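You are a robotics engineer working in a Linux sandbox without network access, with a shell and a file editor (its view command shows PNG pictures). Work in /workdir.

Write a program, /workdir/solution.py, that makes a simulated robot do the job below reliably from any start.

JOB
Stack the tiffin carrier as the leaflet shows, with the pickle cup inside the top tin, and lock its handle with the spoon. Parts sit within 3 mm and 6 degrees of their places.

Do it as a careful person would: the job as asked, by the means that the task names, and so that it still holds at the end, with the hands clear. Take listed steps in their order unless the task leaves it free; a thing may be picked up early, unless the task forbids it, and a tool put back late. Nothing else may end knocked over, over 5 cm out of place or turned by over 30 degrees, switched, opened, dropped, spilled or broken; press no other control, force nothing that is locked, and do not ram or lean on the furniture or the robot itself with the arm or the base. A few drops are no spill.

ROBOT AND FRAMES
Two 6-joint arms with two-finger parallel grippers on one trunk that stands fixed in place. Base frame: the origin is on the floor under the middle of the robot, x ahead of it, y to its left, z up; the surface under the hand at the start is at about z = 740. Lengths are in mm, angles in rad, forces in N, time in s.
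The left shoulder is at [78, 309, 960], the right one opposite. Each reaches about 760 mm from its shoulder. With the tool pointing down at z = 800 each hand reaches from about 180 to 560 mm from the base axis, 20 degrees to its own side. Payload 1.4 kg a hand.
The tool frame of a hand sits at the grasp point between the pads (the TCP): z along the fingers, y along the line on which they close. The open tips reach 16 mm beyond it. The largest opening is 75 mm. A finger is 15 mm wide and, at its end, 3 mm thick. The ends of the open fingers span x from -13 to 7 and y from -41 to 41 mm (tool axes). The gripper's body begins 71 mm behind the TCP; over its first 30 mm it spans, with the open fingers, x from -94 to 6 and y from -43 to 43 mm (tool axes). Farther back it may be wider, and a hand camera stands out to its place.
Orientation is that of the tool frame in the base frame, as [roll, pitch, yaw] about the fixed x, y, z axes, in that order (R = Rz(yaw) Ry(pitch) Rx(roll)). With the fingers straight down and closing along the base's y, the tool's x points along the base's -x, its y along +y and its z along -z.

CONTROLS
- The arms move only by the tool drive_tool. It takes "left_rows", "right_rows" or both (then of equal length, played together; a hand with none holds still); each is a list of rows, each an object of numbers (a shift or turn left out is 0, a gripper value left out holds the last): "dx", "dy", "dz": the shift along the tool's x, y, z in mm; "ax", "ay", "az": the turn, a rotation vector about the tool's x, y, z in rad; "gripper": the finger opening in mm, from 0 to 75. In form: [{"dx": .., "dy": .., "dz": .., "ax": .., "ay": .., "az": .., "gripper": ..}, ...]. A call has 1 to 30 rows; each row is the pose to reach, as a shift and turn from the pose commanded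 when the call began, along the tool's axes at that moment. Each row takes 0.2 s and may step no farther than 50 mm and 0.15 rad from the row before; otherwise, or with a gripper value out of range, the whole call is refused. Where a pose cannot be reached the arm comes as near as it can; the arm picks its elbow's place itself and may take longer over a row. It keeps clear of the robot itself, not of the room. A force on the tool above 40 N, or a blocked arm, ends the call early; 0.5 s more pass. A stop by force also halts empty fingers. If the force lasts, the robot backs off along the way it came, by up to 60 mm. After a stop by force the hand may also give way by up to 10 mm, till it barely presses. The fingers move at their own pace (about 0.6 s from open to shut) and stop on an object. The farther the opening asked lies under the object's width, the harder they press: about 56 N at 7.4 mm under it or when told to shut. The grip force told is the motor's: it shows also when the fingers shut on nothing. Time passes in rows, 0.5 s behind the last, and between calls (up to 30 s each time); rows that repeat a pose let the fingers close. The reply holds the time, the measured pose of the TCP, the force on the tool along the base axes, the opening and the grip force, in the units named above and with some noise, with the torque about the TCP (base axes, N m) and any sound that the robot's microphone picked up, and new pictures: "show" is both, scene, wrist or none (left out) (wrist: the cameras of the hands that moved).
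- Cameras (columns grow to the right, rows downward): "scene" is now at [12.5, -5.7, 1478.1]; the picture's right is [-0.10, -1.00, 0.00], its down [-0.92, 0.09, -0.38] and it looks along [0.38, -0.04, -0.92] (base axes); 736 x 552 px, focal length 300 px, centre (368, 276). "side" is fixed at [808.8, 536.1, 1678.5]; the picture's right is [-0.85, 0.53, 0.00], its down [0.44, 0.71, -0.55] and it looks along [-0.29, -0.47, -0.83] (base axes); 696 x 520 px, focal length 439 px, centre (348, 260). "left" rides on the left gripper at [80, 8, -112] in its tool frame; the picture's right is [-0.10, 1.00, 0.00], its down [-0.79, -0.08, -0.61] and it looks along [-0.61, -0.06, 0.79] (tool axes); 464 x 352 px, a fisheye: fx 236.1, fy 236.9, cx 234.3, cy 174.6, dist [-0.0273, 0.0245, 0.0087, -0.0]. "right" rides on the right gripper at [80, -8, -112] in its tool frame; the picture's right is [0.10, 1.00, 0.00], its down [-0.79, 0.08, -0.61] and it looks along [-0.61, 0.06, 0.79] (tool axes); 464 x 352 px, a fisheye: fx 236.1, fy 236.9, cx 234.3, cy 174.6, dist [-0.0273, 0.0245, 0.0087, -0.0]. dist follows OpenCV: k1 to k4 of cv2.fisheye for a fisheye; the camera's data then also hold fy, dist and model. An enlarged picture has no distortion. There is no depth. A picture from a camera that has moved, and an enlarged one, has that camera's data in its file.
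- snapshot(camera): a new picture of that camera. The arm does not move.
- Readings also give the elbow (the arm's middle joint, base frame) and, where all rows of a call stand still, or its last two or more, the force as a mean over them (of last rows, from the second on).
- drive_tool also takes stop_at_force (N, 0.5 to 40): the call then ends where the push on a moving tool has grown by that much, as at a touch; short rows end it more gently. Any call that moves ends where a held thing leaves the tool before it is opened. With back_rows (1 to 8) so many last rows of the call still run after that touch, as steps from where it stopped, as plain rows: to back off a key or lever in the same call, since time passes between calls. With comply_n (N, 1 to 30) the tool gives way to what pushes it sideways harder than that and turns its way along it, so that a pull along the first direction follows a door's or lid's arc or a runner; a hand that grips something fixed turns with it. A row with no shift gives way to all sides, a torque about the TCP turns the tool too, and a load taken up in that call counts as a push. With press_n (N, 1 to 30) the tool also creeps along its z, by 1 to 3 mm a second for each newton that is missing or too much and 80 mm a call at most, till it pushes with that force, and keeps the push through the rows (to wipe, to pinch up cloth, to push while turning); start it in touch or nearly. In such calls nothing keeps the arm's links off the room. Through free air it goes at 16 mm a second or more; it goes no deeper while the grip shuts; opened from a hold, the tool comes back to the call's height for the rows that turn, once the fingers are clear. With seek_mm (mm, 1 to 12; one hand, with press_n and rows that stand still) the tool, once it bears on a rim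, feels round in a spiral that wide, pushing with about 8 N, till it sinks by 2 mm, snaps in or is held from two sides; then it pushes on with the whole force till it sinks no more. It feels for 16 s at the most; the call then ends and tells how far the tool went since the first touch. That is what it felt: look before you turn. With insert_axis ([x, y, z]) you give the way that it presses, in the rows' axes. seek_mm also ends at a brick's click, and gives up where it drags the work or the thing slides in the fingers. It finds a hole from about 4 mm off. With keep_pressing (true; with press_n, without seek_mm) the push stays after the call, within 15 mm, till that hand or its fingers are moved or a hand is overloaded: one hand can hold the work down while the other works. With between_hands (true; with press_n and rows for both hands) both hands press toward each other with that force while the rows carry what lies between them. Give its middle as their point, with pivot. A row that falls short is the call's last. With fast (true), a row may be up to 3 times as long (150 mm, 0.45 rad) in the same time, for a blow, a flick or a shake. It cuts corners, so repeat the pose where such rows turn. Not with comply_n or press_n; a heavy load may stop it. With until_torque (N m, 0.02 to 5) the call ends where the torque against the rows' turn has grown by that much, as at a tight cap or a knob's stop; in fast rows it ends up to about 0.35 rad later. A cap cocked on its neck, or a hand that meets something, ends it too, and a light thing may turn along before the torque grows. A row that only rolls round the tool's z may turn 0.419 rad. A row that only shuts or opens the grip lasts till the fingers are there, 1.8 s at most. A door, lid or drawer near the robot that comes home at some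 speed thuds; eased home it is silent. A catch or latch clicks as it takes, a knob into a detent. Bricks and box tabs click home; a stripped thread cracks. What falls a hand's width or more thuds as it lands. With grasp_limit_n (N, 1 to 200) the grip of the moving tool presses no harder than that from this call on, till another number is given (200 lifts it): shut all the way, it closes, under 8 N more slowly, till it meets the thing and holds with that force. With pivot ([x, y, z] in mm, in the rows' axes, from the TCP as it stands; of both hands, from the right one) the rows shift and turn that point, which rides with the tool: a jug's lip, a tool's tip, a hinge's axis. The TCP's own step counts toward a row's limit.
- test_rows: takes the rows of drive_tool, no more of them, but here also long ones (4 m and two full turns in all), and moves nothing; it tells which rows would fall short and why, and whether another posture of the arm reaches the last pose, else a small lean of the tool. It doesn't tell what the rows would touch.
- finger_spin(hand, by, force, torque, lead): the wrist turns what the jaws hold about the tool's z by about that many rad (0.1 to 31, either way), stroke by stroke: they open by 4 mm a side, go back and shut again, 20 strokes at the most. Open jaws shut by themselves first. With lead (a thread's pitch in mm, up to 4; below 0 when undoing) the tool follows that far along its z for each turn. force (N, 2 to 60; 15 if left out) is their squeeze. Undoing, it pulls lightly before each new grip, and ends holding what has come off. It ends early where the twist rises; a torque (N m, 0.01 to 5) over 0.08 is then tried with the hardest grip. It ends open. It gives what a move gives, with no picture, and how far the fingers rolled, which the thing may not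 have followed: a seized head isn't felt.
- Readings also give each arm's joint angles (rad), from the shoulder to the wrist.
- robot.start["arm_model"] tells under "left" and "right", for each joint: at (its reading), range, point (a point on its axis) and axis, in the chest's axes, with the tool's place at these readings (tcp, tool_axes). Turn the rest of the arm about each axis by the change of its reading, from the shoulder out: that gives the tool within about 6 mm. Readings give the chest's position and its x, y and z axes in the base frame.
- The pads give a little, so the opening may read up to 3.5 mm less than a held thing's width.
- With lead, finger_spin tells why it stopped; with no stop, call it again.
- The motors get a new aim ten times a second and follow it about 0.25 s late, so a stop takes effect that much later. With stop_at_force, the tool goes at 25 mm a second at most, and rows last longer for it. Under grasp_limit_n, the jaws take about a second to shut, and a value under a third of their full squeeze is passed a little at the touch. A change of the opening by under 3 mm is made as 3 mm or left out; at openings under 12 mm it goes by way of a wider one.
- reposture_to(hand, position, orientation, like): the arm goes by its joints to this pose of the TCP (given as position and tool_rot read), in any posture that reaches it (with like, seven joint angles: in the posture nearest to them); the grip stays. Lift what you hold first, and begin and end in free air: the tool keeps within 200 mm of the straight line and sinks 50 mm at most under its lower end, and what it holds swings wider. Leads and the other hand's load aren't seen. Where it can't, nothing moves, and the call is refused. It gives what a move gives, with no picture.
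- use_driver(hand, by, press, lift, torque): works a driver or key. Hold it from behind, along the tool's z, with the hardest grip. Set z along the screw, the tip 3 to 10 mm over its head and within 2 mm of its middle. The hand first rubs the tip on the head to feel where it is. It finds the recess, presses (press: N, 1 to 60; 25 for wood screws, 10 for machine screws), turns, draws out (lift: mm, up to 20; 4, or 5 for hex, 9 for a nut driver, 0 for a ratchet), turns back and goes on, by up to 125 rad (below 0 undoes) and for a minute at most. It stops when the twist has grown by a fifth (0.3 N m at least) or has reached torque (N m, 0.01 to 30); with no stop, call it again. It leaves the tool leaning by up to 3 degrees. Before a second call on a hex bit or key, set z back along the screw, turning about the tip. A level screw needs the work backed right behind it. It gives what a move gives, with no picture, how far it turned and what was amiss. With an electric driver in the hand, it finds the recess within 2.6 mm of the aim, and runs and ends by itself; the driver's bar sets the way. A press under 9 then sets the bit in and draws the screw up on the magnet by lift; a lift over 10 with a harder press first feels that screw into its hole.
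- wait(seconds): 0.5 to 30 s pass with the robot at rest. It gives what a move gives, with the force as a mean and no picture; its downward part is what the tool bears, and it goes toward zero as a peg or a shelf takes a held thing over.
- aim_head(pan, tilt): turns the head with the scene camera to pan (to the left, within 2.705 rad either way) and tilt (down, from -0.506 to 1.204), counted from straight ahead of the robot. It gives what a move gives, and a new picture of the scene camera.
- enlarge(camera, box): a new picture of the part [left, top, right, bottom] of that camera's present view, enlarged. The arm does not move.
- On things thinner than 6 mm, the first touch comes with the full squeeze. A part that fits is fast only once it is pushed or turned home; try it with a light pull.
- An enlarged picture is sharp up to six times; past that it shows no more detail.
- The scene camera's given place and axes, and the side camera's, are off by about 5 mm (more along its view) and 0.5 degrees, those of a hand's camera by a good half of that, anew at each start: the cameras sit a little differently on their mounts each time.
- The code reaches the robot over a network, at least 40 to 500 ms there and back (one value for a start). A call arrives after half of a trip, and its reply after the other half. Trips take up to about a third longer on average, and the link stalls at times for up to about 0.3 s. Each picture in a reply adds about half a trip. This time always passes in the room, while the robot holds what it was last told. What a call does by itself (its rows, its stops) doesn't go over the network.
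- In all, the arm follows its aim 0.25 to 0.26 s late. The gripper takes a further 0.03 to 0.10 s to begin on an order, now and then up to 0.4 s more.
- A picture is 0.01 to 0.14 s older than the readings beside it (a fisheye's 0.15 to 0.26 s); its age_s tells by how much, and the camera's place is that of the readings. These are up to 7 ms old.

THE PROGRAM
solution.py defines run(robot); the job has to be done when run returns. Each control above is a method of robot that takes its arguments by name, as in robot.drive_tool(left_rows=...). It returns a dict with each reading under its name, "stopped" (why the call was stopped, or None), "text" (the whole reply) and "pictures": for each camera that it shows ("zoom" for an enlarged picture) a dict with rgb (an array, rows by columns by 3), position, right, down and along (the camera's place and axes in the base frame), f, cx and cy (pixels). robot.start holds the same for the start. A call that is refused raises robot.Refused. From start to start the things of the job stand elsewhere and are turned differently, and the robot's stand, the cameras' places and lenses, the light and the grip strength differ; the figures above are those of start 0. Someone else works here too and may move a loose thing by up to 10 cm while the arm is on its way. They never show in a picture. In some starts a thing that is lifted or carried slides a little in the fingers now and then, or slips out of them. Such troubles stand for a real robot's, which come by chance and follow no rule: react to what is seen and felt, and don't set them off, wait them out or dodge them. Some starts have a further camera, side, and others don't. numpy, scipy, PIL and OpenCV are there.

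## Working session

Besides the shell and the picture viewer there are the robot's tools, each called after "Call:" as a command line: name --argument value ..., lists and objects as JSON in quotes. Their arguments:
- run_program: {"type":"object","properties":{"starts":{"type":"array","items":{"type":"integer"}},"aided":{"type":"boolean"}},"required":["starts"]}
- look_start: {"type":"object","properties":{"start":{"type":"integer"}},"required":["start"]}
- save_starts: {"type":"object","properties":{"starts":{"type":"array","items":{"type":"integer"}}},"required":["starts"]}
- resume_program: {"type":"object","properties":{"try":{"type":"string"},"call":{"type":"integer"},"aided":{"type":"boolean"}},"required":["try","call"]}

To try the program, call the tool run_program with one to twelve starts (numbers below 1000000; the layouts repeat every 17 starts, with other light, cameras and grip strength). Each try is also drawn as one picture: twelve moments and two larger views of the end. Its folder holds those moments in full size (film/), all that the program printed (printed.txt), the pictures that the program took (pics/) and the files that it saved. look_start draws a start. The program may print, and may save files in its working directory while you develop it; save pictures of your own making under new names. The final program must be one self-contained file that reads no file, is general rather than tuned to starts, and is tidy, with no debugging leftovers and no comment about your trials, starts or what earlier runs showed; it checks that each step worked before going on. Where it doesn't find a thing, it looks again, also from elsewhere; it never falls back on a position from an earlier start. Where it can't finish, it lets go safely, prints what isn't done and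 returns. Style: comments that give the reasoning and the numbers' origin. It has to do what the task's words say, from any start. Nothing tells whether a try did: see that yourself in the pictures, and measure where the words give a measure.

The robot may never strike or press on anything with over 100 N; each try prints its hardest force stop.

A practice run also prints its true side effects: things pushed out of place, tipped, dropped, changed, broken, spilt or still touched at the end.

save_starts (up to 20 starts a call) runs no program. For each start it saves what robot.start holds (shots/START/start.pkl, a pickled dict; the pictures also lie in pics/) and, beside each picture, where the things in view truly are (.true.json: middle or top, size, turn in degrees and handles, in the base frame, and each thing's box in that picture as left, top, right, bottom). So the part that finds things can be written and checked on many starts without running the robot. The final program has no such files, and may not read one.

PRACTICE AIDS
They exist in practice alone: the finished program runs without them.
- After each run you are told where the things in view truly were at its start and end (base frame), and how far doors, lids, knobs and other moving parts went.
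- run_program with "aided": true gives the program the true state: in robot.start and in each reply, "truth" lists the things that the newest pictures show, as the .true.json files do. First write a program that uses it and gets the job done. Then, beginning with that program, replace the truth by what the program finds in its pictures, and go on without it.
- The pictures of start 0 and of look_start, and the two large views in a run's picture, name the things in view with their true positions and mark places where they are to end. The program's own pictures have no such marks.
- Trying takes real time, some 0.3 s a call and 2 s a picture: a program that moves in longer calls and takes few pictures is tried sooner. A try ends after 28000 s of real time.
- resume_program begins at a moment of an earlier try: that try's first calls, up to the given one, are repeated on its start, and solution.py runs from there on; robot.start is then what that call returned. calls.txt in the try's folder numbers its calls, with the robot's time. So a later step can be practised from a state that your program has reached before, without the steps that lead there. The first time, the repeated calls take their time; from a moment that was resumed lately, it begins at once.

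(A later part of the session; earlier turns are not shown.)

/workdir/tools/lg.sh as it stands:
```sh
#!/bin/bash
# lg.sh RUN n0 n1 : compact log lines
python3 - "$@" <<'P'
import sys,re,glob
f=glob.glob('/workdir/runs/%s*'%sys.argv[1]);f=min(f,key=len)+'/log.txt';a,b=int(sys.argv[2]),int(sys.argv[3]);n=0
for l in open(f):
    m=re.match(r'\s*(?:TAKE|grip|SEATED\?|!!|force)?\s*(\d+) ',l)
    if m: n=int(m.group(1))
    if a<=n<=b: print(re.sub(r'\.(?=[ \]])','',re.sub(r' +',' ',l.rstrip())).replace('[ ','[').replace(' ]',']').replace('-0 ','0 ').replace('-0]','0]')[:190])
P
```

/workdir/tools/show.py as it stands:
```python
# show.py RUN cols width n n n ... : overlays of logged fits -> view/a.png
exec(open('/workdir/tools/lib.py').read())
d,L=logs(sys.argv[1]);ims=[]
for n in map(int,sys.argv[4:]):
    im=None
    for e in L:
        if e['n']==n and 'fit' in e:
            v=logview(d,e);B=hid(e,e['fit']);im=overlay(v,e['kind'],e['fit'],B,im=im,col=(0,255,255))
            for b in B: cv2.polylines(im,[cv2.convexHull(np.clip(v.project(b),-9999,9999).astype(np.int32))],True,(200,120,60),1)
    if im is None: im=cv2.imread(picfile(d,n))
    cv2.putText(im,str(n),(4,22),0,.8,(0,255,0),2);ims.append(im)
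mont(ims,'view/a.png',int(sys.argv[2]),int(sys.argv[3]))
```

```bash
cd /workdir && python3 tools/show.py 039_start35 2 520 59 64 66 71 && cat src/20_vision.py | sed -n 1,330p
```

```text
# ------------------------------------------------------------------- parts
# Sizes measured on enlarged pictures. A part's origin is the middle of its foot, with x
# along the posts, lugs or slots; the spoon's is the middle of its axis, x toward the bowl.

TABLE = 740.0
POST_X, POST_TOP = 58.3, 177.0
SILL, WINDOW = 155.0, 7.5  # the lower edge and the side of each post's square window
HEIGHT = {"frame": 8.0, "tin": 48.0, "lid": 20.0, "cup": 23.0, "handle": 46.0, "spoon": 7.0}
RADIUS = {"frame": 60.0, "tin": 55.0, "lid": 55.0, "cup": 23.0}
ROUND = ("lid", "cup")
SHANK_RADIUS, BOWL = 2.5, 79.0
ON_REST = pose(21 * Z, rot(15 * DEG * X))  # how the spoon lies over the table, on its rest
OFF_REST = pose(4.5 * Z, rot(-DEG * Y))

# Colour layers in which an edge is looked for; ANY takes a step either way in any of them.
PALE, TEAL, BRIGHT, BLACK, STEEL, ANY = range(6)

# An edge model is an array with a row for each sample: its point, half the stretch of edge
# that it stands for, the direction in which its layer falls, and the layer.


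def edge_rows(points, along, falling, layer):
    points = np.atleast_2d(points)
    columns = [np.broadcast_to(v, points.shape) for v in (points, along, falling)]
    return np.column_stack(columns + [np.full(len(points), layer)])


def ring(radius, z, layer, falling=1, count=60):
    angles = (np.arange(count) + 0.5) * 2 * np.pi / count
    out = np.column_stack([np.cos(angles), np.sin(angles), np.zeros(count)])
    along = np.cross(Z, out) * min(1.5, np.pi * radius / count)
    return edge_rows(out * radius + Z * z, along, out * falling, layer)


def line(a, b, falling, layer, count):
    a, b = np.asarray(a, float), np.asarray(b, float)
    shares = (np.arange(count) + 0.5) / count
    return edge_rows(a + np.outer(shares, b - a), (b - a) * 0.35 / count, falling, layer)


def toward(edges, eye):
    """For samples on an upright wall round the z axis: how squarely it faces the eye."""
    return np.sum(unit(edges[:, :2]) * unit(eye - edges[:, :3])[:, :2], axis=1)


def box_outline(middle, half, eye, layer, spacing, rounding=0.0, axes=(0, 1, 2)):
    """The edges of a box that form its outline as seen from the eye."""
    rows = [np.zeros((0, 10))]
    core = np.asarray(half, float) - rounding
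    for axis, s, t in itertools.product(axes, (-1, 1), (-1, 1)):
        along, one, other = np.roll(np.eye(3), -axis, axis=0) * [[1], [s], [t]]
        centre = middle + (one + other) * core
        if ((eye - centre) @ one > 0) != ((eye - centre) @ other > 0):
            out = unit(np.cross(along, eye - centre))
            out *= np.sign(out @ (one + other))
            centre = centre + rounding * out
            count = int(2 * core[axis] / spacing)
            if count:
                rows.append(line(centre - along * core, centre + along * core, out, layer, count))
    return np.vstack(rows)


def sight_meets_box(points, eye, middle, half):
    sight = points - eye
    sight[np.abs(sight) < 1e-9] = 1e-9
    a, b = (np.subtract(middle, half) - eye) / sight, (np.add(middle, half) - eye) / sight
    return np.minimum(a, b).max(axis=1) < np.maximum(a, b).min(axis=1)


def frame_edges(eye):
    rows = [ring(60, 8, PALE)]
    for x in (-POST_X, POST_X):
        # The posts mirror the table, so their sides are faint; their flat tips shine.
        rows.append(box_outline(np.array([x, 0, 90]), (1.5, 7, 73), eye, ANY, 14, axes=(2,)))
        for s in (-1, 1):
            edge = x + 0.7 * s
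            rows.append(line((edge, -3, POST_TOP), (edge, 3, POST_TOP), s * X, PALE, 3))
            rows.append(line((x - 0.5, 3 * s, POST_TOP), (x + 0.5, 3 * s, POST_TOP),
                             s * Y, PALE, 3))
    return np.vstack(rows)


def tin_edges(eye):
    lugs = []
    for s, t in itertools.product((-1, 1), repeat=2):
        lugs.append(line((56 * s, 8.2 * t, 42), (64 * s, 8.2 * t, 42), -t * Y, PALE, 3))
        lugs.append(line((56 * s, 11.2 * t, 42), (64 * s, 11.2 * t, 42), t * Y, PALE, 3))
        lugs.append(line((64 * s, 8.2 * t, 42), (64 * s, 11.2 * t, 42), s * X, PALE, 1))
    lugs = np.vstack(lugs)
    sight = eye - lugs[:, :3]
    at_rim = lugs[:, :2] + sight[:, :2] * 6 / np.maximum(sight[:, 2:], 1)
    return np.vstack([ring(55, 48, PALE, count=80), lugs[norm(at_rim) > 56]])


def lid_edges(eye):
    """The flange's top: against what lies behind it on the far side, else against shade."""
    far, near = ring(55.1, 20, TEAL), ring(55.2, 20, BRIGHT)
    inner, knob = ring(49.4, 20, BRIGHT, falling=-1, count=40), ring(10, 14.3, BRIGHT, count=16)
    return np.vstack([far[toward(far, eye) < 0.08], near[toward(near, eye) >= 0.08],
                      inner[toward(inner, eye) < -0.1], knob[toward(knob, eye) > 0.1]])


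def seated_lid_edges(eye):
    """From low down, the tin's bright rim outshines the flange's top; its foot shows better."""
    far, near = ring(55.1, 20, TEAL), ring(55, 17.7, TEAL)
    inner, knob = ring(49.4, 20, BRIGHT, falling=-1, count=48), ring(10, 14.3, BRIGHT, count=16)
    return np.vstack([far[toward(far, eye) < 0], near[toward(near, eye) >= 0],
                      inner, knob[toward(knob, eye) > 0.1]])


def handle_edges(eye):
    boxes = [((0, 0, 2.5), (55, 13.8, 2.5), 0), ((0, 0, 2.5), (8.9, 31.9, 2.5), 0),
             ((0, 0, 41.5), (8.8, 31.8, 4.5), 3.4)]
    for s in (-1, 1):
        boxes += [((65.85 * s, 0, 2.5), (4.85, 13.8, 2.5), 0),
                  ((0, 28.2 * s, 21), (8.8, 3.5, 17), 1.5)]
        boxes += [((58 * s, 10.95 * t, 2.5), (3, 2.85, 2.5), 0) for t in (-1, 1)]
    edges = np.vstack([box_outline(np.array(middle), half, eye, BLACK, 4.2, rounding)
                       for middle, half, rounding in boxes])
    beside = edges[:, :3] + 1.6 * edges[:, 6:9]
    covered = [sight_meets_box(beside, eye, middle, half) for middle, half, _ in boxes]
    return edges[~np.any(covered, axis=0)]


def finger_edges(_):
    """The outline of the wide-open fingertips in their own hand's camera, in tool axes."""
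    rows = []
    for s in (-1, 1):
        rows += [line((5, 38.2 * s, 16), (5, 40.4 * s, 16), Z, BLACK, 4),
                 line((5, 40.7 * s, 15), (5, 45.3 * s, -10), s * Y, BLACK, 8),
                 line((4, 37.75 * s, 16), (-7, 37.9 * s, 16), Z, BLACK, 3),
                 line((-10, 37.9 * s, 14), (-33.6, 37.9 * s, -20), -X, BLACK, 12)]
    return np.vstack(rows)


def shank_edges(eye):
    rise = np.arctan2(eye[2], eye[1])
    across = np.array([0, -np.sin(rise), np.cos(rise)])
    rows = [line(-100 * X - 0.4 * across, -100 * X + 0.4 * across, -X, STEEL, 2)]
    for s in (-1, 1):
        side = np.vstack([line((-100, 0.7, 0), (-94, SHANK_RADIUS, 0), s * across, STEEL, 2),
                          line((-94, SHANK_RADIUS, 0), (56, SHANK_RADIUS, 0), s * across, STEEL, 22)])
        # The shank is a mirror. Seen squarely, it is grey only where it throws the sight above
        # the horizon; seen lengthwise, it is grey from side to side.
        lengthwise = np.abs(unit(eye - side[:, :3])[:, 0]) ** 3
        share = s * lengthwise + (1 - lengthwise) * np.sin((s + 1) * np.pi / 4 - rise / 2)
        for column in (1, 4):
            side[:, column:column + 2] = np.outer(side[:, column] * share, across[1:])
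        rows.append(side)
    return np.vstack(rows)


def spoon_edges(eye):
    bowl = ring(1, 0.3, STEEL, count=36)
    bowl[:, :6] *= [21, 14, 1, 14, 9, 0]
    bowl[:, 0] += BOWL
    return np.vstack([shank_edges(eye), bowl[bowl[:, 0] > 59.5]])


# A model's name begins with its part's kind.
EDGES = {"frame": frame_edges, "tin": tin_edges, "lid": lid_edges, "lid in tin": seated_lid_edges,
         "cup": lambda _: ring(RADIUS["cup"], HEIGHT["cup"], PALE, count=48),
         "cup in tin": lambda _: ring(RADIUS["cup"], HEIGHT["cup"], BRIGHT, falling=-1, count=48),
         "handle": handle_edges, "spoon": spoon_edges, "spoon shank": shank_edges,
         "fingers": finger_edges}

# ------------------------------------------------------------------ vision


def camera_place(picture):
    axes = np.column_stack([picture["right"], picture["down"], picture["along"]])
    return pose(picture["position"], Rotation.from_matrix(axes).as_matrix())


def is_table(rgb):
    """The table is a dull red: green is about 0.67 of red, and blue nearly as strong."""
    r, g, b = np.moveaxis(rgb, -1, 0)
    return (g < 0.8 * r) & (g < 1.33 * b)


class View:
    """A picture without distortion, its camera's pose, and its colour layers."""

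    def __init__(self, picture, place):
        self.place, self.f = place, picture["f"]
        self.centre = np.array([picture["cx"], picture["cy"]]) - 0.5
        rgb = picture["rgb"].astype(np.float32)
        self.size = np.array(rgb.shape[1::-1])
        # Exposure differs between cameras, so the table's red is brought to 100.
        table = rgb[::4, ::4][is_table(rgb[::4, ::4])]
        if len(table) > 200:
            rgb *= 100 / np.clip(np.median(table[:, 0]), 60, 170)
        self.rgb = rgb
        r, g, b = np.moveaxis(rgb, -1, 0)
        light = np.maximum(r, g)
        tint = np.abs(r - g) / (light + 10)  # tells a black part from its shadow
        # A mirror may be white or nearly black, but it is greyer than table, wood and lids.
        steel = 25 * np.log(light + 10) - 130 * np.abs(r - (g + b) / 2) / (light + 10)
        self.layers = np.dstack([1.3 * (g - 0.67 * r), 0.7 * (g - r), g,
                                 -0.35 * light - 100 * tint, steel])

    @property
    def eye(self):
        return self.place[:3, 3]

    def project(self, points):
        local = (points - self.eye) @ self.place[:3, :3]
        return self.centre + self.f * local[..., :2] / np.maximum(local[..., 2:], 1.0)

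    def on_plane(self, pixels, z):
        flat = (np.asarray(pixels) - self.centre) / self.f
        rays = np.concatenate([flat, np.ones_like(flat[..., :1])], -1) @ self.place[:3, :3].T
        return self.eye + rays * (z - self.eye[2]) / np.minimum(rays[..., 2:], -1e-3)

    def scale_at(self, point):
        """Pixels per millimetre."""
        return self.f / max((point - self.eye) @ self.place[:3, 2], 30.0)

    def covered(self, pixels, bodies):
        """Which pixels lie outside the picture or within the outline of a convex body."""
        hidden = np.any((pixels < 2) | (pixels > self.size - 3), axis=1)
        for body in bodies:
            hidden |= inside_hull(pixels, self.project(body))
        return hidden


def inside_hull(points, corners):
    hull = cv2.convexHull(corners.astype(np.float32))[:, 0]
    sides, offsets = np.roll(hull, -1, axis=0) - hull, points[:, None] - hull
    return np.all(sides[:, 0] * offsets[..., 1] >= sides[:, 1] * offsets[..., 0], axis=1)


def sample(image, pixels):
    flat = pixels.reshape(pixels.shape[0], -1, 2).astype(np.float32)
    values = cv2.remap(image, flat, None, cv2.INTER_LINEAR, borderMode=cv2.BORDER_REPLICATE)
    return values.reshape(pixels.shape[:-1] + image.shape[2:])


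class Drawn:
    """The edges of a part at a pose as a view would show them, less what bodies hide."""

    def __init__(self, kind, place, view, bodies=()):
        edges = EDGES[kind]((view.eye - place[:3, 3]) @ place[:3, :3])
        self.total = len(edges)
        edges = edges[~view.covered(view.project(apply(place, edges[:, :3])), bodies)]
        self.points, self.layer = apply(place, edges[:, :3]), edges[:, 9].astype(int)
        self.pixels = view.project(self.points)
        self.along = view.project(self.points + edges[:, 3:6] @ place[:3, :3].T) - self.pixels
        falling = view.project(self.points + 0.1 * edges[:, 6:9] @ place[:3, :3].T) - self.pixels
        normal = unit(self.along[:, ::-1] * [1, -1])
        self.normal = normal * np.sign(np.sum(normal * falling, axis=1))[:, None]


def find_steps(view, drawn, reach):
    """Offset (px) and height of the likeliest step across each sample; height 0 if none."""
    pitch, blur = 0.5, 0.9
    kernel = np.arange(-5, 6) * pitch
    kernel = -kernel * np.exp(-0.5 * (kernel / blur) ** 2)
    kernel /= kernel[kernel > 0].sum()
    count = int(reach / pitch) + 7
    offsets = np.arange(-count, count + 1) * pitch
    pixels = (drawn.pixels[:, None, None] + offsets[:, None] * drawn.normal[:, None, None]
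              + np.linspace(-1, 1, 7)[:, None, None] * drawn.along[:, None, None])
    profile = sample(view.layers, pixels).mean(axis=1)
    fall = np.lib.stride_tricks.sliding_window_view(profile, len(kernel), axis=1) @ kernel
    fall = np.dstack([fall, 1.5 * norm(fall[..., :STEEL])])
    rows = np.arange(len(fall))
    fall, offsets = fall[rows, :, drawn.layer], offsets[6:-6]
    before, here, after = fall[:, :-2], fall[:, 1:-1], fall[:, 2:]
    peaks = np.where((here >= before) & (here > after) & (here > 6), here, 0)
    best = np.argmax(np.sqrt(peaks) * np.exp(-0.5 * (offsets / reach) ** 2), axis=1)
    a, b, c = before[rows, best], here[rows, best], after[rows, best]
    fraction = np.clip(0.5 * (c - a) / np.maximum(2 * b - a - c, 1e-6), -0.5, 0.5)
    return offsets[best] + pitch * fraction, peaks[rows, best]


class Fit:
    """A fitted pose; of the samples in view, `share` lie on a step, and `seen` of them all."""

    def __init__(self, place, hits=0.0, shown=1, total=1):
        self.place, self.share, self.seen = place, hits / max(shown, 1), hits / total

    @property
    def good(self):
        return self.share > 0.5 and self.seen > 0.22


def spreads(sideways, height, tilt, turn, roll=None):
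    """How far a guess may be off (mm, degrees): along its own x, y and z, and about them."""
    return np.array([sideways, sideways, height, (roll or tilt) * DEG, tilt * DEG, turn * DEG])


def spread_axes(guess):
    """Takes a shift and turn from the base axes to those of the guess, laid level."""
    return np.kron(np.eye(2), rot(-Z * yaw_of(guess)))


FREE = spreads(50, 12, 8, 15)
UNLEVELLED = spreads(50, 12, 0.6, 15)
STANDING = spreads(50, 0.2, 0.01, 15)
UPRIGHT = spreads(50, 0.4, 0.3, 15)  # for the frame, whose posts show the camera's tilt


def refine(place, sights, spread, reaches, prior=None):
    """Pulls edges onto the steps in (model, view, hiding bodies) triples: robust least squares."""
    prior = place if prior is None else prior
    stiffness = spread_axes(prior).T / np.square(spread) @ spread_axes(prior)
    if sights[0][0].startswith(ROUND):
        stiffness[3:, 3:] += 1e6 * np.outer(prior[:3, 2], prior[:3, 2])  # no spin shows
    for reach in reaches:
        matches, shown, total = [], 0, 0
        for model, view, bodies in sights:
            drawn = Drawn(model, place, view, bodies)
            if len(drawn.pixels) < 8:
                return Fit(place)
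            scale = view.scale_at(drawn.points.mean(axis=0))
            across, height = find_steps(view, drawn, max(reach * scale, 1.5))
            matches.append((view, apply(inv(place), drawn.points), drawn.normal / scale,
                            drawn.pixels + across[:, None] * drawn.normal,
                            np.minimum(height / 18, 1)))
            shown, total = shown + len(across), total + drawn.total
        for _ in range(4):
            astray = np.concatenate(offset(prior, place))
            matrix, pull, hits = stiffness.copy(), -stiffness @ astray, 0.0
            for view, local, normal, found, strength in matches:
                points = apply(place, local)
                pixels = view.project(points)
                miss = np.sum((found - pixels) * normal, axis=1)
                slope = np.column_stack([np.sum((view.project(points + 0.01 * axis) - pixels)
```

View /workdir/view/a.png

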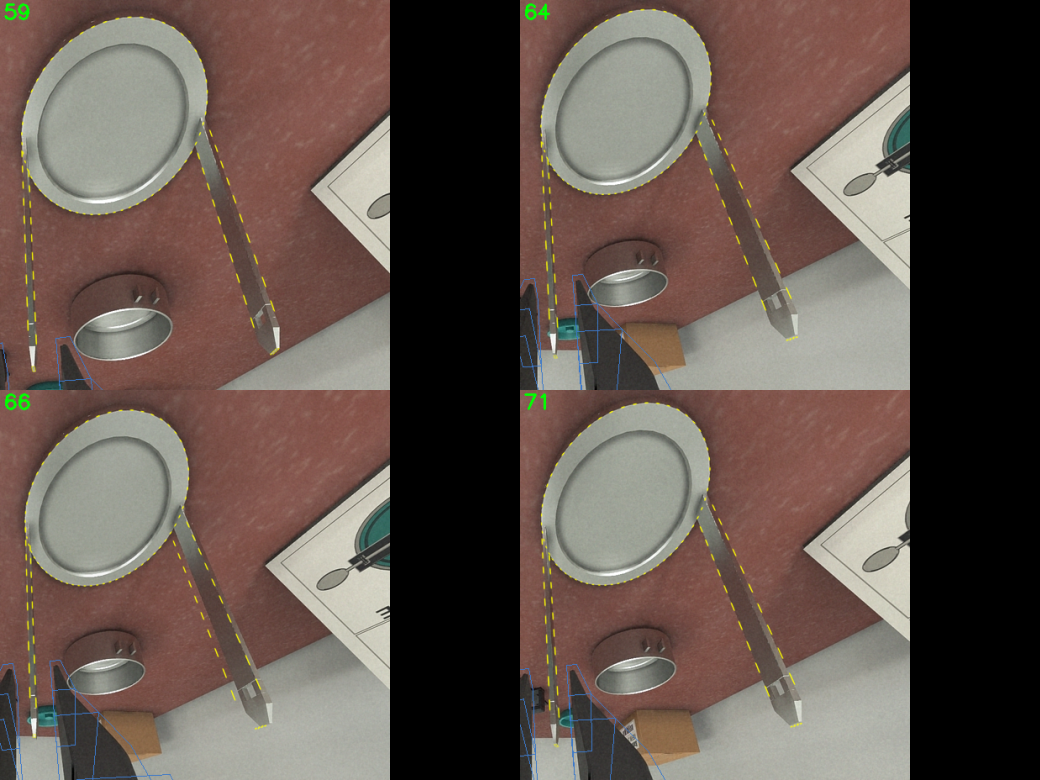

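```bash
cd /workdir && sed -n 330,545p src/20_vision.py; cat tools/regress.py; cat tools/lib.py
```

```text
                slope = np.column_stack([np.sum((view.project(points + 0.01 * axis) - pixels)
                                                * normal, axis=1) for axis in (X, Y, Z)]) / 0.01
                slope = np.hstack([slope, np.cross(points - place[:3, 3], slope)])
                # Neighbouring samples err together, so each counts as good to 0.4 mm only.
                weight = strength / (1 + (2.5 * miss / reach) ** 2) ** 2 / 0.4**2
                matrix += slope.T @ (weight[:, None] * slope)
                pull += slope.T @ (weight * miss)
                hits += np.sum((strength > 0) * np.exp(-(miss / 0.6) ** 4))
            step = np.linalg.solve(matrix, pull)
            place = pose(place[:3, 3] + step[:3], rot(step[3:]) @ place[:3, :3])
    return Fit(place, hits, shown, total)


class Slopes:
    """A shrunken picture's gradients, for scoring many poses of a model quickly."""

    def __init__(self, view, cell):
        self.cell = max(cell, 1.0)
        blurred = cv2.GaussianBlur(view.layers, (0, 0), 0.7 * self.cell)
        columns, rows = (np.arange(0, n, self.cell) for n in view.size)
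        down, right = np.gradient(sample(blurred, np.dstack(np.meshgrid(columns, rows))),
                                  axis=(0, 1))
        slopes = np.stack([right, down], axis=-1)
        self.slopes = np.pad(slopes[:, :, [PALE, TEAL, BRIGHT, BLACK, STEEL, BRIGHT]],
                             ((1, 1), (1, 1), (0, 0), (0, 0)))

    def best_shift(self, drawn, span):
        """The best score of the drawn edges within span px either way, and its shift."""
        steps = np.arange(-int(span / self.cell), int(span / self.cell) + 1)
        cells = np.rint(drawn.pixels / self.cell).astype(int) + 1
        columns = np.clip(cells[:, :1] + steps, 0, self.slopes.shape[1] - 1)[:, None]
        rows = np.clip(cells[:, 1:] + steps, 0, self.slopes.shape[0] - 1)[:, :, None]
        layer = drawn.layer[:, None, None]
        fall = -np.einsum("nijk,nk->nij", self.slopes[rows, columns, layer], drawn.normal)
        score = np.clip(np.where(layer == ANY, np.abs(fall), fall) / 9, -0.3, 1).sum(axis=0)
        row, column = np.unravel_index(np.argmax(score), score.shape)
        return score[row, column] / drawn.total, steps[[column, row]] * self.cell


def spun(place, angle):
    return place @ level((0, 0, 0), angle)


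def locate(kind, guess, view, span, spread=FREE, turn=8 * DEG, riders=(), bodies=()):
    """Finds a part within span mm and turn rad of a guess.

    riders are bodies that hide it and go with it (in its axes); bodies stay where they are.
    """
    def hiding(place):
        return [apply(place, body) for body in riders] + list(bodies)

    # Only from close by does a wrong distance matter, and a shift change the part's looks.
    close = norm(guess[:3, 3] - view.eye) < 400 and spread[2] > 5
    depths = np.linspace(-0.75, 0.75, 7 if span > 15 else 3) * span if close else (0,)
    has_ring = kind not in ("handle", "spoon")
    turns = [0] if has_ring else np.linspace(-turn, turn, 2 * int(turn / (2.5 * DEG)) + 1)
    # The search goes by the plainest feature, which is the top or the spoon's bowl.
    pivot = pose(BOWL * X if close and kind == "spoon" else HEIGHT.get(kind.split()[0], 0) * Z)
    middle = guess @ pivot
    scale = view.scale_at(middle[:3, 3])
    coarse = Slopes(view, 1.5 * scale)
    for reach in (span, 5) if close else (span,):
        sight, tries = unit(middle[:3, 3] - view.eye), []
        for angle, depth in itertools.product(turns, depths):
            place = shifted(spun(middle, angle) @ inv(pivot), sight * depth)
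            drawn = Drawn(kind, place, view, hiding(place))
            if len(drawn.pixels) >= 8:
                score, shift = coarse.best_shift(drawn, reach * scale)
                shift = view.place[:3, :2] @ shift / view.scale_at(middle[:3, 3] + sight * depth)
                if not close:
                    shift -= sight * shift[2] / sight[2]
                tries.append((score, shifted(place, shift), shift))
        tries.sort(key=lambda t: -t[0])
        middle = shifted(middle, tries[0][2]) if tries else middle
    best = Fit(guess)
    for place in [place for _, place, _ in tries[:3 if has_ring else 6]] + [guess]:
        rough = refine(place, [(kind, view, hiding(place))], spread, (3.5, 2.5, 1.6)).place
        fits = [refine(rough, [(kind, view, hiding(rough))], spread, (1.0, 0.8), place)]
        if turn and kind in ("tin", "frame"):
            # The ring is placed; the lugs or posts now tell the turn. That starts afresh from
            # the guess, for an edge may have been drawn to its neighbour.
            ringed = spun(rough, wrap(yaw_of(place) - yaw_of(rough)))
            fine, slack = Slopes(view, 0.7 * scale), 3 * scale * (kind == "frame")
            angle = max(np.arange(-turn, turn, DEG), key=lambda a: fine.best_shift(
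                Drawn(kind, spun(ringed, a), view, hiding(ringed)), slack)[0])
            fits.append(refine(spun(ringed, angle), [(kind, view, hiding(ringed))], spread,
                               (2.0, 1.4, 1.0, 0.8), prior=spun(place, angle)))
        for fit in fits[-1:] if kind == "tin" else fits:
            # A fit that strays far beyond the guess's spread has caught something else.
            astray = np.abs(spread_axes(guess) @ np.concatenate(offset(guess, fit.place))) / spread
            if fit.seen > best.seen and astray[2:5].max() < 3.5:
                best = fit
        if best.share > 0.85:
            break
    return best


def shank_shown(places, view, bodies):
    """For each pose of the spoon, how many mm of its shank are greyer than both their sides."""
    points = apply(places, np.outer(np.arange(-96, 54, 5), X))
    across = unit(np.cross(points - view.eye, places[:, None, :3, 0]))
    left, *middle, right = (sample(view.layers, view.project(points + side * across))[..., STEEL]
                            for side in (-3.8, -1.2, 0, 1.2, 3.8))
    ridge = np.max(middle, axis=0) - np.maximum(left, right)
    hidden = view.covered(view.project(points).reshape(-1, 2), bodies).reshape(ridge.shape)
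    return 5 * np.sum(np.clip((ridge - 4) / 14, 0, 1) * ~hidden, axis=1)


def triangulate(place, sights, span, spread):
    """Slides each end of the spoon along the first view's sight till the second view agrees."""
    (_, first, _), (_, second, bodies) = sights
    sight = unit(place[:3, 3] - first.eye)
    hinge = unit(np.cross(sight, place[:3, 0])) / 100  # a mm at the spoon's ends
    steps = np.array(list(itertools.product(np.arange(-span, span + 1), repeat=2)))
    tries = np.array([pose(place[:3, 3] + depth * sight, rot(tip * hinge) @ place[:3, :3])
                      for depth, tip in steps])
    score = shank_shown(tries, second, bodies) * np.exp(-0.1 * (norm(steps * [1, 1.5]) / span) ** 2)
    fit = refine(tries[np.argmax(score)], sights, spread, (2.0, 1.4, 1.0, 0.8), prior=place)
    return fit if shank_shown(fit.place[None], second, bodies)[0] > 22 else Fit(place)


class Plan:
    """A view laid flat on the table, CELL mm to the pixel, with x down the rows."""

    CELL = 3.0
    XS, YS = np.arange(90, 1020, CELL), np.arange(-850, 1000, CELL)
    # Each kind's colour, the height of its plainest face, and its half length and width.
    SHAPES = {"frame": ("steel", 8, 60, 60), "tin": ("steel", 48, 55, 55),
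              "lid": ("teal", 14, 55, 55), "cup": ("steel", 23, 22, 22),
              "handle": ("black", 3, 71, 13), "spoon": ("steel", 20, 100, 14)}

    def __init__(self, view):
        self.view = view
        r, g, b = np.moveaxis(view.rgb, -1, 0)
        grey = np.clip((g / (r + 1) - 0.74) / 0.14, 0, 1) * (g < 1.3 * r) * (g < 1.3 * b)
        colours = {"table": is_table(cv2.GaussianBlur(view.rgb, (0, 0), 1)),
                   "teal": np.clip((g - 1.2 * r) / 15, 0, 1),
                   "steel": grey * np.clip((g - 52) / 20, 0, 1),
                   "black": grey * np.clip((76 - g) / 15, 0, 1)}
        self.colours = {name: image.astype(np.float32) for name, image in colours.items()}

    def flat(self, colour, height=0.0):
        points = np.stack(np.meshgrid(self.XS, self.YS, [TABLE + height], indexing="ij"), -1)
        pixels = self.view.project(points[:, :, 0]).astype(np.float32)
        return cv2.remap(self.colours[colour], pixels, None, cv2.INTER_LINEAR)

    def stencil(self, kind, yaw):
        """Weights that give a shape's mean colour less that of a band round it."""
        _, _, length, width = self.SHAPES[kind]
        steps = np.arange(-(length + 12) // self.CELL, 1) * self.CELL
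        x, y = np.meshgrid(*[np.r_[steps, -steps[-2::-1]]] * 2, indexing="ij")
        x, y = x * np.cos(yaw) + y * np.sin(yaw), y * np.cos(yaw) - x * np.sin(yaw)
        if length == width:
            pieces = [np.hypot(x, y) - length]
        elif kind == "spoon":
            pieces = [np.hypot((x - BOWL) / 1.5, y) - width,
                      np.maximum(np.abs(x + 22) - 76, np.abs(y) - 2.2)]
        else:
            pieces = [np.maximum(np.abs(x) - length, np.abs(y) - width)]
        weights = 0.0
        for outside in pieces:
            inside, band = outside < 0, (outside > 3) & (outside < 10)
            weights += inside / inside.sum() - band / band.sum()
        return (weights / len(pieces)).astype(np.float32)

    def candidates(self, kind, count, lift=0.0):
        """Rough poses of up to count patches shaped and coloured like this kind, best first."""
        colour, height, length, width = self.SHAPES[kind]
        image = self.flat(colour, height + lift)
        yaws = ([0.0] if length == width else
                np.arange(0, 360, 2.5) * DEG if kind == "spoon" else np.arange(0, 180, 5) * DEG)
        score, best_yaw = np.full(image.shape, -1.0), np.zeros(image.shape)
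        for yaw in yaws:
            match = cv2.filter2D(image, -1, self.stencil(kind, yaw))
            best_yaw[match > score] = yaw
            score = np.maximum(score, match)
        # Parts have table round them; patches on the leaflet, the walls and the arms don't.
        side = 2 * int((length + 45) / self.CELL) + 1
        score *= np.minimum(cv2.blur(self.flat("table", height + lift), (side, side)) / 0.3, 1)
        found = []
        while len(found) < count and score.max() > 0.33:
            i, j = np.unravel_index(np.argmax(score), score.shape)
            place = level((self.XS[i], self.YS[j], TABLE + lift), best_yaw[i, j])
            found.append(place @ ON_REST if kind == "spoon" else place)
            score[np.hypot(self.XS[:, None] - self.XS[i], self.YS - self.YS[j]) < length + 20] = -1
        return found

    def patches(self, mask, least_area):
        """Bounds (x from, x to, y from, y to) of the connected patches of a flat mask."""
        _, _, stats, _ = cv2.connectedComponentsWithStats(mask.astype(np.uint8))
        return [(self.XS[i], self.XS[i + rows - 1], self.YS[j], self.YS[j + columns - 1])
                for j, i, columns, rows, area in stats[1:] if area * self.CELL**2 > least_area]

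    def table_bounds(self):
        table = cv2.morphologyEx(self.flat("table"), cv2.MORPH_OPEN, np.ones((5, 5))) > 0.5
        bounds = np.array(self.patches(table, 1500)).reshape(-1, 4)
        if not len(bounds):
            return None
        return bounds[:, 0].min(), bounds[:, 1].max(), bounds[:, 2].min(), bounds[:, 3].max()

    def tall_things(self, table):
        """Bounds of things on the table that are larger than any part, such as the leaflet."""
        side = 2 * int(64 / self.CELL) + 1
        solid = cv2.medianBlur((self.flat("table") < 0.5).astype(np.uint8), 5)
        solid = cv2.morphologyEx(solid, cv2.MORPH_OPEN, np.ones((side, side)))
        solid[(self.XS < 480) | (self.XS > table[1] - 25)] = 0  # nearer are the parked arms
        solid[:, (self.YS < table[2] + 25) | (self.YS > table[3] - 25)] = 0
        return self.patches(solid, 8000)

    def free_radius(self):
        """For each cell, how far it is to anything that isn't bare table."""
        table = cv2.medianBlur((self.flat("table") > 0.5).astype(np.uint8), 3)
        return cv2.distanceTransform(table, cv2.DIST_L2, 5) * self.CELL

# regress.py RUNGLOB kinds(comma) [who,..] : re-runs logged locate calls with the present code
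import os;os.environ['OMP_NUM_THREADS']=os.environ['OPENBLAS_NUM_THREADS']='1'
exec(open('/workdir/tools/lib.py').read())
import multiprocessing,collections
cv2.setNumThreads(0)
kinds=sys.argv[2].split(',');who=sys.argv[3].split(',') if len(sys.argv)>3 else ['sight_part','sight_load','watch','examine']
J=[(d,e) for d in sorted(glob.glob('runs/'+sys.argv[1])) for e in pickle.load(open(d+'/log.pkl','rb')) if e['who'] in who and e['kind'] in kinds and (e['who']!='examine' or e['share']>.45)]
def one(i):
    d,e=J[i];f=locate(e['kind'],e['guess'],logview(d,e),*e['a'],**e['k']);return f.share,f.place
R=multiprocessing.Pool().map(one,range(len(J)));S=collections.defaultdict(list);out=[]
for (d,e),(s,p) in zip(J,R):
    S[e['who'],e['kind']].append((e['share'],s));a,b=offset(e['fit'],p)
    if abs(s-e['share'])>.08 or norm(a)>2.5 or norm(b)>2.5*DEG: out.append((s-e['share'],'%s %d %s %s %.2f->%.2f d%s r%s'%(d[5:],e['n'],e['who'],e['kind'],e['share'],s,a,b/DEG)))
out.sort();print(len(out),'differ');[print(o) for _,o in (out if len(out)<22 else out[:12]+out[-8:])]
for k,v in S.items(): v=np.array(v);print(k,len(v),'mean %.3f %.3f'%tuple(v.mean(0)),'min %.2f %.2f'%tuple(v.min(0)))
import pickle,json,time,glob,sys,os
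os.chdir('/workdir')
for f in sorted(glob.glob('src/[1-3]*.py')): exec(compile(open(f).read(),f,'exec'))
np.set_printoptions(precision=1,suppress=True,linewidth=190)
sys.path.insert(0,'tools')
from mont import mont
def load(f):
    j=json.load(open(f[:-4]+'.json'));j['rgb']=cv2.imread(f)[...,::-1].copy();return j
def view_of(f):
    p=load(f);return View(p,camera_place(p))
def overlay(view,kind,place,bodies=(),im=None,k=1,col=(0,255,0)):
    if im is None:
        im=np.clip(view.rgb[...,::-1]*1.2,0,255).astype(np.uint8).copy()
        if k!=1: im=cv2.resize(im,None,fx=k,fy=k,interpolation=cv2.INTER_CUBIC)
    d=Drawn(kind,place,view,bodies)
    for p,a in zip(d.pixels,d.along):
        q=lambda x:tuple(np.rint(((x+.5)*k-.5)*16).astype(int).tolist())
        cv2.line(im,q(p-a*.6),q(p+a*.6),col,1,cv2.LINE_AA,4)
    return im
def cal(kind):
    return [(P,View(load(f),C),f) for k,P,f,C in pickle.load(open('tools/cal.pkl','rb')) if k==kind]
FLAT=(50,50,.01,1e-4,1e-4,.3)
def crop(im,view,pts,k=1,m=10):
    p=view.project(pts)*k;a=np.maximum(p.min(0)-m,0).astype(int);b=(p.max(0)+m).astype(int);return im[a[1]:b[1],a[0]:b[0]]
def sharp_score(kind,C,spread=FLAT):
    s=0
    for P,v,*b in C:
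        b=b[0] if b and not isinstance(b[0],str) else []
        fit=refine(kind,P,[(v,b)],spread,(1.6,1.0,.8));d=Drawn(kind,fit.place,v,b);sc=v.scale_at(d.points.mean(0))
        o,h=find_steps(v,d,1.2*sc);s+=np.mean((h>0)/(1+(o/sc/.3)**2))
    return s/len(C)
def tune(kind,make,p,C,spread=FLAT,steps=(.6,.3,.15)):
    def ev(p):
        EDGES[kind]=lambda eye:make(eye,**p);return sharp_score(kind,C,spread)
    best=ev(p);print(round(best,3))
    for st in steps:
        for rep in range(3):
            ch=False
            for k in p:
                for sg in(1,-1):
                    moved=False
                    while True:
                        q={**p,k:round(p[k]+sg*st,2)};e=ev(q)
                        if e>best+1e-4: best,p,ch,moved=e,q,True,True
                        else: break
                    if moved: break
            if not ch: break
    print(round(best,3),p);ev(p);return p
def logs(run):
    d=min(glob.glob('runs/%s*'%run),key=len);return d,pickle.load(open(d+'/log.pkl','rb'))
def logview(d,e): return View(load('%s/pics/%03d_zoom.png'%(d,e['n'])),e['cam'])
def hid(e,P): return [apply(P,b) for b in e['k'].get('riders',())]+list(e['k'].get('bodies',()))
def plot(series,w=600,h=450,title=''):
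    im=np.full((h,w,3),255,np.uint8);A=np.vstack([np.c_[x,y] for x,y in series]);lo,hi=A.min(0),A.max(0);hi=hi+1e-9
    f=lambda p:(((p-lo)/(hi-lo)*[w-60,50-h])+[45,h-25]).astype(np.int32)
    for ax in(0,1):
        st=10**np.floor(np.log10((hi-lo)[ax]/2));st*=1 if (hi-lo)[ax]/st<10 else 2
        for g in np.arange(np.ceil(lo[ax]/st)*st,hi[ax],st):
            a,b=lo.copy(),hi.copy();a[ax]=b[ax]=g;cv2.line(im,f(a),f(b),(220,220,220));cv2.putText(im,'%g'%round(g,4),f(a)+([-8,15] if ax==0 else [-40,4]),0,.4,(0,0,0))
    for (x,y),c in zip(series,itertools.cycle([(200,0,0),(0,150,0),(0,0,220),(0,150,200),(150,0,150)])):
        P=f(np.c_[x,y]);cv2.polylines(im,[P],False,c,1,cv2.LINE_AA)
        for p in P: cv2.circle(im,p,2,c,-1)
    cv2.putText(im,title,(60,16),0,.5,(0,0,0));return im
def picfile(d,n):
    C=[l.split() for l in open(d+'/calls.txt')];C=[int(c[0]) for c in C if c[3] in('enlarge','snapshot','aim_head')]
    F=sorted((f for f in glob.glob(d+'/pics/*.png') if '/000_' not in f),key=lambda f:int(f.split('/')[-1].split('_')[0]));return F[C.index(n)-len(C)]
def logview(d,e): return View(load(picfile(d,e['n'])),e['cam'])
```

```bash
cd /workdir; echo "-- 8"; tools/lg.sh 039_start8 78 96 | cut -c1-150; echo "-- 34a"; tools/lg.sh 039_start34 85 103 | cut -c1-150; echo "-- 34b";  tools/lg.sh 039_start34 189 232 | cut -c1-150; echo "-- 34c"; tools/lg.sh 039_start34 312 341 | cut -c1-150
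```

```text
-- 8
 78 examine spoon 0.17/0.17 [741.9 257.6 744.5] t1.0 y180 d[-3.3 1.4 0] r[0 0 -0.3] F[0 2 -2] T 181 210 761 y-90 t15
TAKE 78 t=74 frame left [432.3 166.4 740.1] -> [350 0 740] lean 20 cost 1.2 90
 grip 79 24 -> 24.1 shift [0 0 0] skew [0 0 0] sag [0 0 0 0 0 0] F [0 0.1 -1.1]
 81 sight_part frame 0.75/0.75 [434.7 162 740.7] t0.2 y-3 d[2.4 -4.5 0.6] r[0.2 -0.2 -0.4] F[0 0 0] T 434 162 740 y177 t0
 84 sight_part frame 0.76/0.76 [431.9 165.8 739.4] t0.0 y-3 d[-0.4 -0.7 -0.7] r[0 0 -0.1] F[-3 2 0] T 434 162 740 y177 t0
 89 sight_part frame 0.68/0.68 [433.2 167.3 740.2] t0.8 y-5 d[0.9 0.9 0.1] r[-0.8 -0.1 -2.4] F[-1 0 0] T 434 162 740 y177 t0
 91 sight_part frame 0.70/0.70 [432.1 168 741.8] t1.3 y1 d[-0.1 1.5 1.7] r[1.3 0.2 3] F[-2 -1 0] T 434 162 740 y177 t0
 93 sight_part frame 0.73/0.73 [432.3 164 738.5] t1.4 y-6 d[0 -2.4 -1.6] r[-1.3 -0.2 -3.1] F[-2 1 0] T 434 162 740 y177 t0
 95 sight_part frame 0.70/0.70 [432.4 168.9 741.5] t1.3 y1 d[0.2 2.5 1.4] r[1.3 0.2 3] F[0 -1 0] T 434 162 740 y177 t0
95 Trying again: the fingers don't get round the frame
-- 34a
 86 examine frame 0.94/0.73 [409.8 0.2 739.9] t0.1 y-90 d[-0.2 0.2 -0.1] r[0 0.1 -0.2] F[1 1 0] T 407 2 740 y-90 t0
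 87 examine tin 0.40/0.40 [385.3 0.9 747.4] t7.8 y-70 d[-24.5 0.7 2.6] r[4.7 6.2 20.4] F[1 1 0] T 590 187 740 y-99 t0
 88 examine tin 0.08/0.08 [393.5 -6.9 757.3] t2.7 y-66 d[-16.3 -7.1 -9.6] r[-2.7 -0.1 23.7] F[1 1 0] T 590 187 740 y-99 t0
TAKE 89 t=123 tin left [601.1 424.1 740] -> [409.8 0.2 744.9] lean 50 cost 5.6 [1.4 -1]
 grip 90 22 -> 21.6 shift [0 0 0] skew [0 0 0] sag [0.4 -5.6 -2.6 -8.4 -10.1 0.6] F [0.1 0.4 0.2]
 92 sight_part tin 0.25/0.25 [585.9 447.5 772.9] t3.5 y-10 d[-15.2 23.3 32.9] r[1.7 3.1 -2] F[-4 -2 0] T 625 509 740 y172 t0
92 Trying again: the tin isn't where it was
 95 examine frame 0.95/0.74 [409.8 0.2 739.7] t0.2 y-90 d[0.1 0 -0.1] r[0 0 0] F[0 -1 -2] T 407 2 740 y-90 t0
 96 examine tin 0.43/0.43 [388.2 -0.6 743.1] t6.8 y-104 d[-21.7 -0.8 -1.6] r[-3 6 -14.4] F[0 -1 -2] T 590 187 740 y-99 t0
 97 examine tin 0.08/0.08 [393 1.7 756.8] t1.6 y-73 d[-16.9 1.5 -10] r[-1 1.2 17.4] F[0 -1 -2] T 590 187 740 y-99 t0
 99 examine tin 0.88/0.88 [628.1 506.1 739.9] t0.0 y-8 d[1.1 0.1 -0.1] r[0 0 -7.9] F[0 -1 -2] T 625 509 740 y172 t0
TAKE 99 t=143 tin right [724.9 -183.1 740] -> [409.8 0.2 744.7] lean 50 cost 8.3 [1.7 1]
 grip 100 22 -> 21.8 shift [0 0 0] skew [0 0 0] sag [0 0 0 0 0 0] F [0.6 -1.2 0.4]
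 102 sight_part tin 0.96/0.96 [735.5 -173.8 755.1] t5.6 y-39 d[10.5 9.3 15.1] r[2.9 -4.8 -1.6] F[-6 -2 0] T 725 -180 740 y-38 t0
-- 34b
TAKE 189 t=320 tin left [591.8 183.8 740] -> [498 350 740] lean 20 cost 9.4 [0.9 -1]
 191 sight_part tin 0.91/0.85 [590.8 184.5 739.9] t0.9 y79 d[-1.1 0.7 -0.1] r[0.6 -0.7 -1.7] F[-4 1 0] T 590 187 740 y-99 t0
 197 sight_part tin 0.91/0.79 [592.9 185.9 740.3] t0.2 y81 d[1 2.1 0.3] r[0.2 -0.1 0] F[-4 0 0] T 590 187 740 y-99 t0
 199 sight_part tin 0.93/0.81 [592 184.7 740.8] t0.0 y81 d[0.1 0.9 0.8] r[0 0 0] F[6 -2 -1] T 590 187 740 y-99 t0
 201 sight_part tin 0.92/0.80 [591.2 181.9 739.5] t0.1 y81 d[-0.6 -1.9 -0.5] r[0 0.1 -0.1] F[-1 0 0] T 590 187 740 y-99 t0
 206 sight_part tin 0.90/0.71 [592 183.5 740.1] t0.1 y80 d[0.2 -0.2 0.1] r[0 -0.1 -0.4] F[4 -1 0] T 590 187 740 y-99 t0
 209 sight_part tin 0.90/0.74 [591.7 184.2 739.9] t0.1 y81 d[-0.1 0.4 -0.1] r[-0.1 0.1 -0.1] F[-4 1 -1] T 590 187 740 y-99 t0
 grip 210 0 -> 2.4 shift [0.7 -2.4 -0.1] skew [-0.7 0.8 2.3] sag [0.7 -3 0.7 -2.9 -1.2 -0.2] F [0.6 0 0]
 212 sight_load tin 0.89/0.60 [587.2 184 764.3] t1.1 y81 d[-1.1 0.1 1.8] r[-0.7 -0.3 0.2] F[-4 0 -3] T 587 186 763 y-99 t1
 in hand off [0.7 0.8 -1.5] [0.6 0.3 -0.4]
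 214 sight_load tin 0.79/0.54 [494.9 348.7 783.1] t0.8 y0 d[-0.2 -0.8 -0.4] r[-0.3 0.2 -0.2] F[-1 -1 -2] T 494 346 784 y-177 t3
 in hand off [0.5 0.1 -1] [1 0.3 -0.3]
 215 watch tin 0.89/0.81 [495.7 343.3 783.3] t3.2 y3 d[0.8 -5.4 0.2] r[-0.7 2.4 3.1] F[-1 -1 -2] T 494 346 784 y-177 t3
 219 watch tin 0.93/0.84 [497.4 351.3 751.7] t0.2 y0 d[-0.4 1.1 -0.6] r[-0.3 -0.1 0.1] F[1 0 -1] T 494 353 753 y180 t0
 grip 221 22 -> 21.6 shift [-0.4 -1.9 -2.3] skew [-0.9 2.3 3.2] sag [0.5 -4.4 -4.3 -0.7 -4.4 3.7] F [-3.2 -0.7 0.8]
 225 examine frame 0.92/0.68 [410.6 -0.2 739.5] t0.2 y-91 d[0 0 -0.1] r[0 0 0] F[0 0 -1] T 408 2 740 y-91 t0
 226 examine tin 0.09/0.09 [410.6 -7 781.7] t4.8 y-110 d[-0.2 -6.8 -9.2] r[-3.8 -3.1 -19.4] F[0 0 -1] T 409 1 745 y89 t0
 227 examine tin 0.32/0.32 [379 10.9 808.7] t11.4 y-92 d[-31.8 11.1 -4.3] r[10.2 5 -0.3] F[0 0 -1] T 409 1 745 y89 t0
TAKE 228 t=390 tin left [498 350 740] -> [410.8 -0.2 790.9] lean 50 cost 6.1 [1.4 -1]
 230 sight_part tin 0.96/0.96 [497.6 357.2 741] t2.8 y-2 d[-0.4 7.2 1] r[2.1 -1.8 -2.2] F[-2 0 2] T 495 352 740 y180 t0
-- 34c
TAKE 312 t=543 tin left [628.1 506.1 739.9] -> [411.2 0.1 837.3] lean 40 cost 5.0 [1.7 -1]
 grip 313 22 -> 22.4 shift [0 0 0] skew [0 0 0] sag [-0.3 -1 -3.9 -2.8 1.4 -0.8] F [1.2 0.8 1.8]
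 315 sight_part tin 0.93/0.93 [628.2 514.6 742.4] t2.8 y-10 d[0.1 8.5 2.5] r[2.3 -1.4 -2.1] F[-6 -2 0] T 625 509 740 y172 t0
 320 sight_part tin 0.84/0.79 [628.1 508.2 741.7] t0.3 y-8 d[0.1 2.1 1.8] r[0.1 -0.3 0] F[7 3 -1] T 625 509 740 y172 t0
 322 sight_part tin 0.85/0.81 [627.6 507.1 739.6] t0.1 y-8 d[-0.5 1 -0.3] r[0 0 0.1] F[-2 -2 -2] T 625 509 740 y172 t0
 327 sight_part tin 0.70/0.59 [628.1 504.9 739.8] t0.2 y-8 d[0.1 -1.1 -0.1] r[-0.2 0 -0.5] F[-2 0 0] T 625 509 740 y172 t0
 330 sight_part tin 0.71/0.60 [629.3 505.2 740.7] t0.2 y-8 d[1.2 -0.8 0.8] r[0 -0.2 -0.1] F[7 5 -1] T 625 509 740 y172 t0
 334 sight_part tin 0.70/0.60 [627.4 505.7 738.7] t0.1 y-8 d[-0.7 -0.3 -1.2] r[0.1 0.1 0] F[-5 -3 1] T 625 509 740 y172 t0
 339 sight_part tin 0.65/0.53 [627.5 507.1 740.6] t0.1 y-8 d[-0.5 1.1 0.7] r[-0.1 0 -0.2] F[3 3 -1] T 625 509 740 y172 t0
339 Trying again: the fingers don't get round the tin
```

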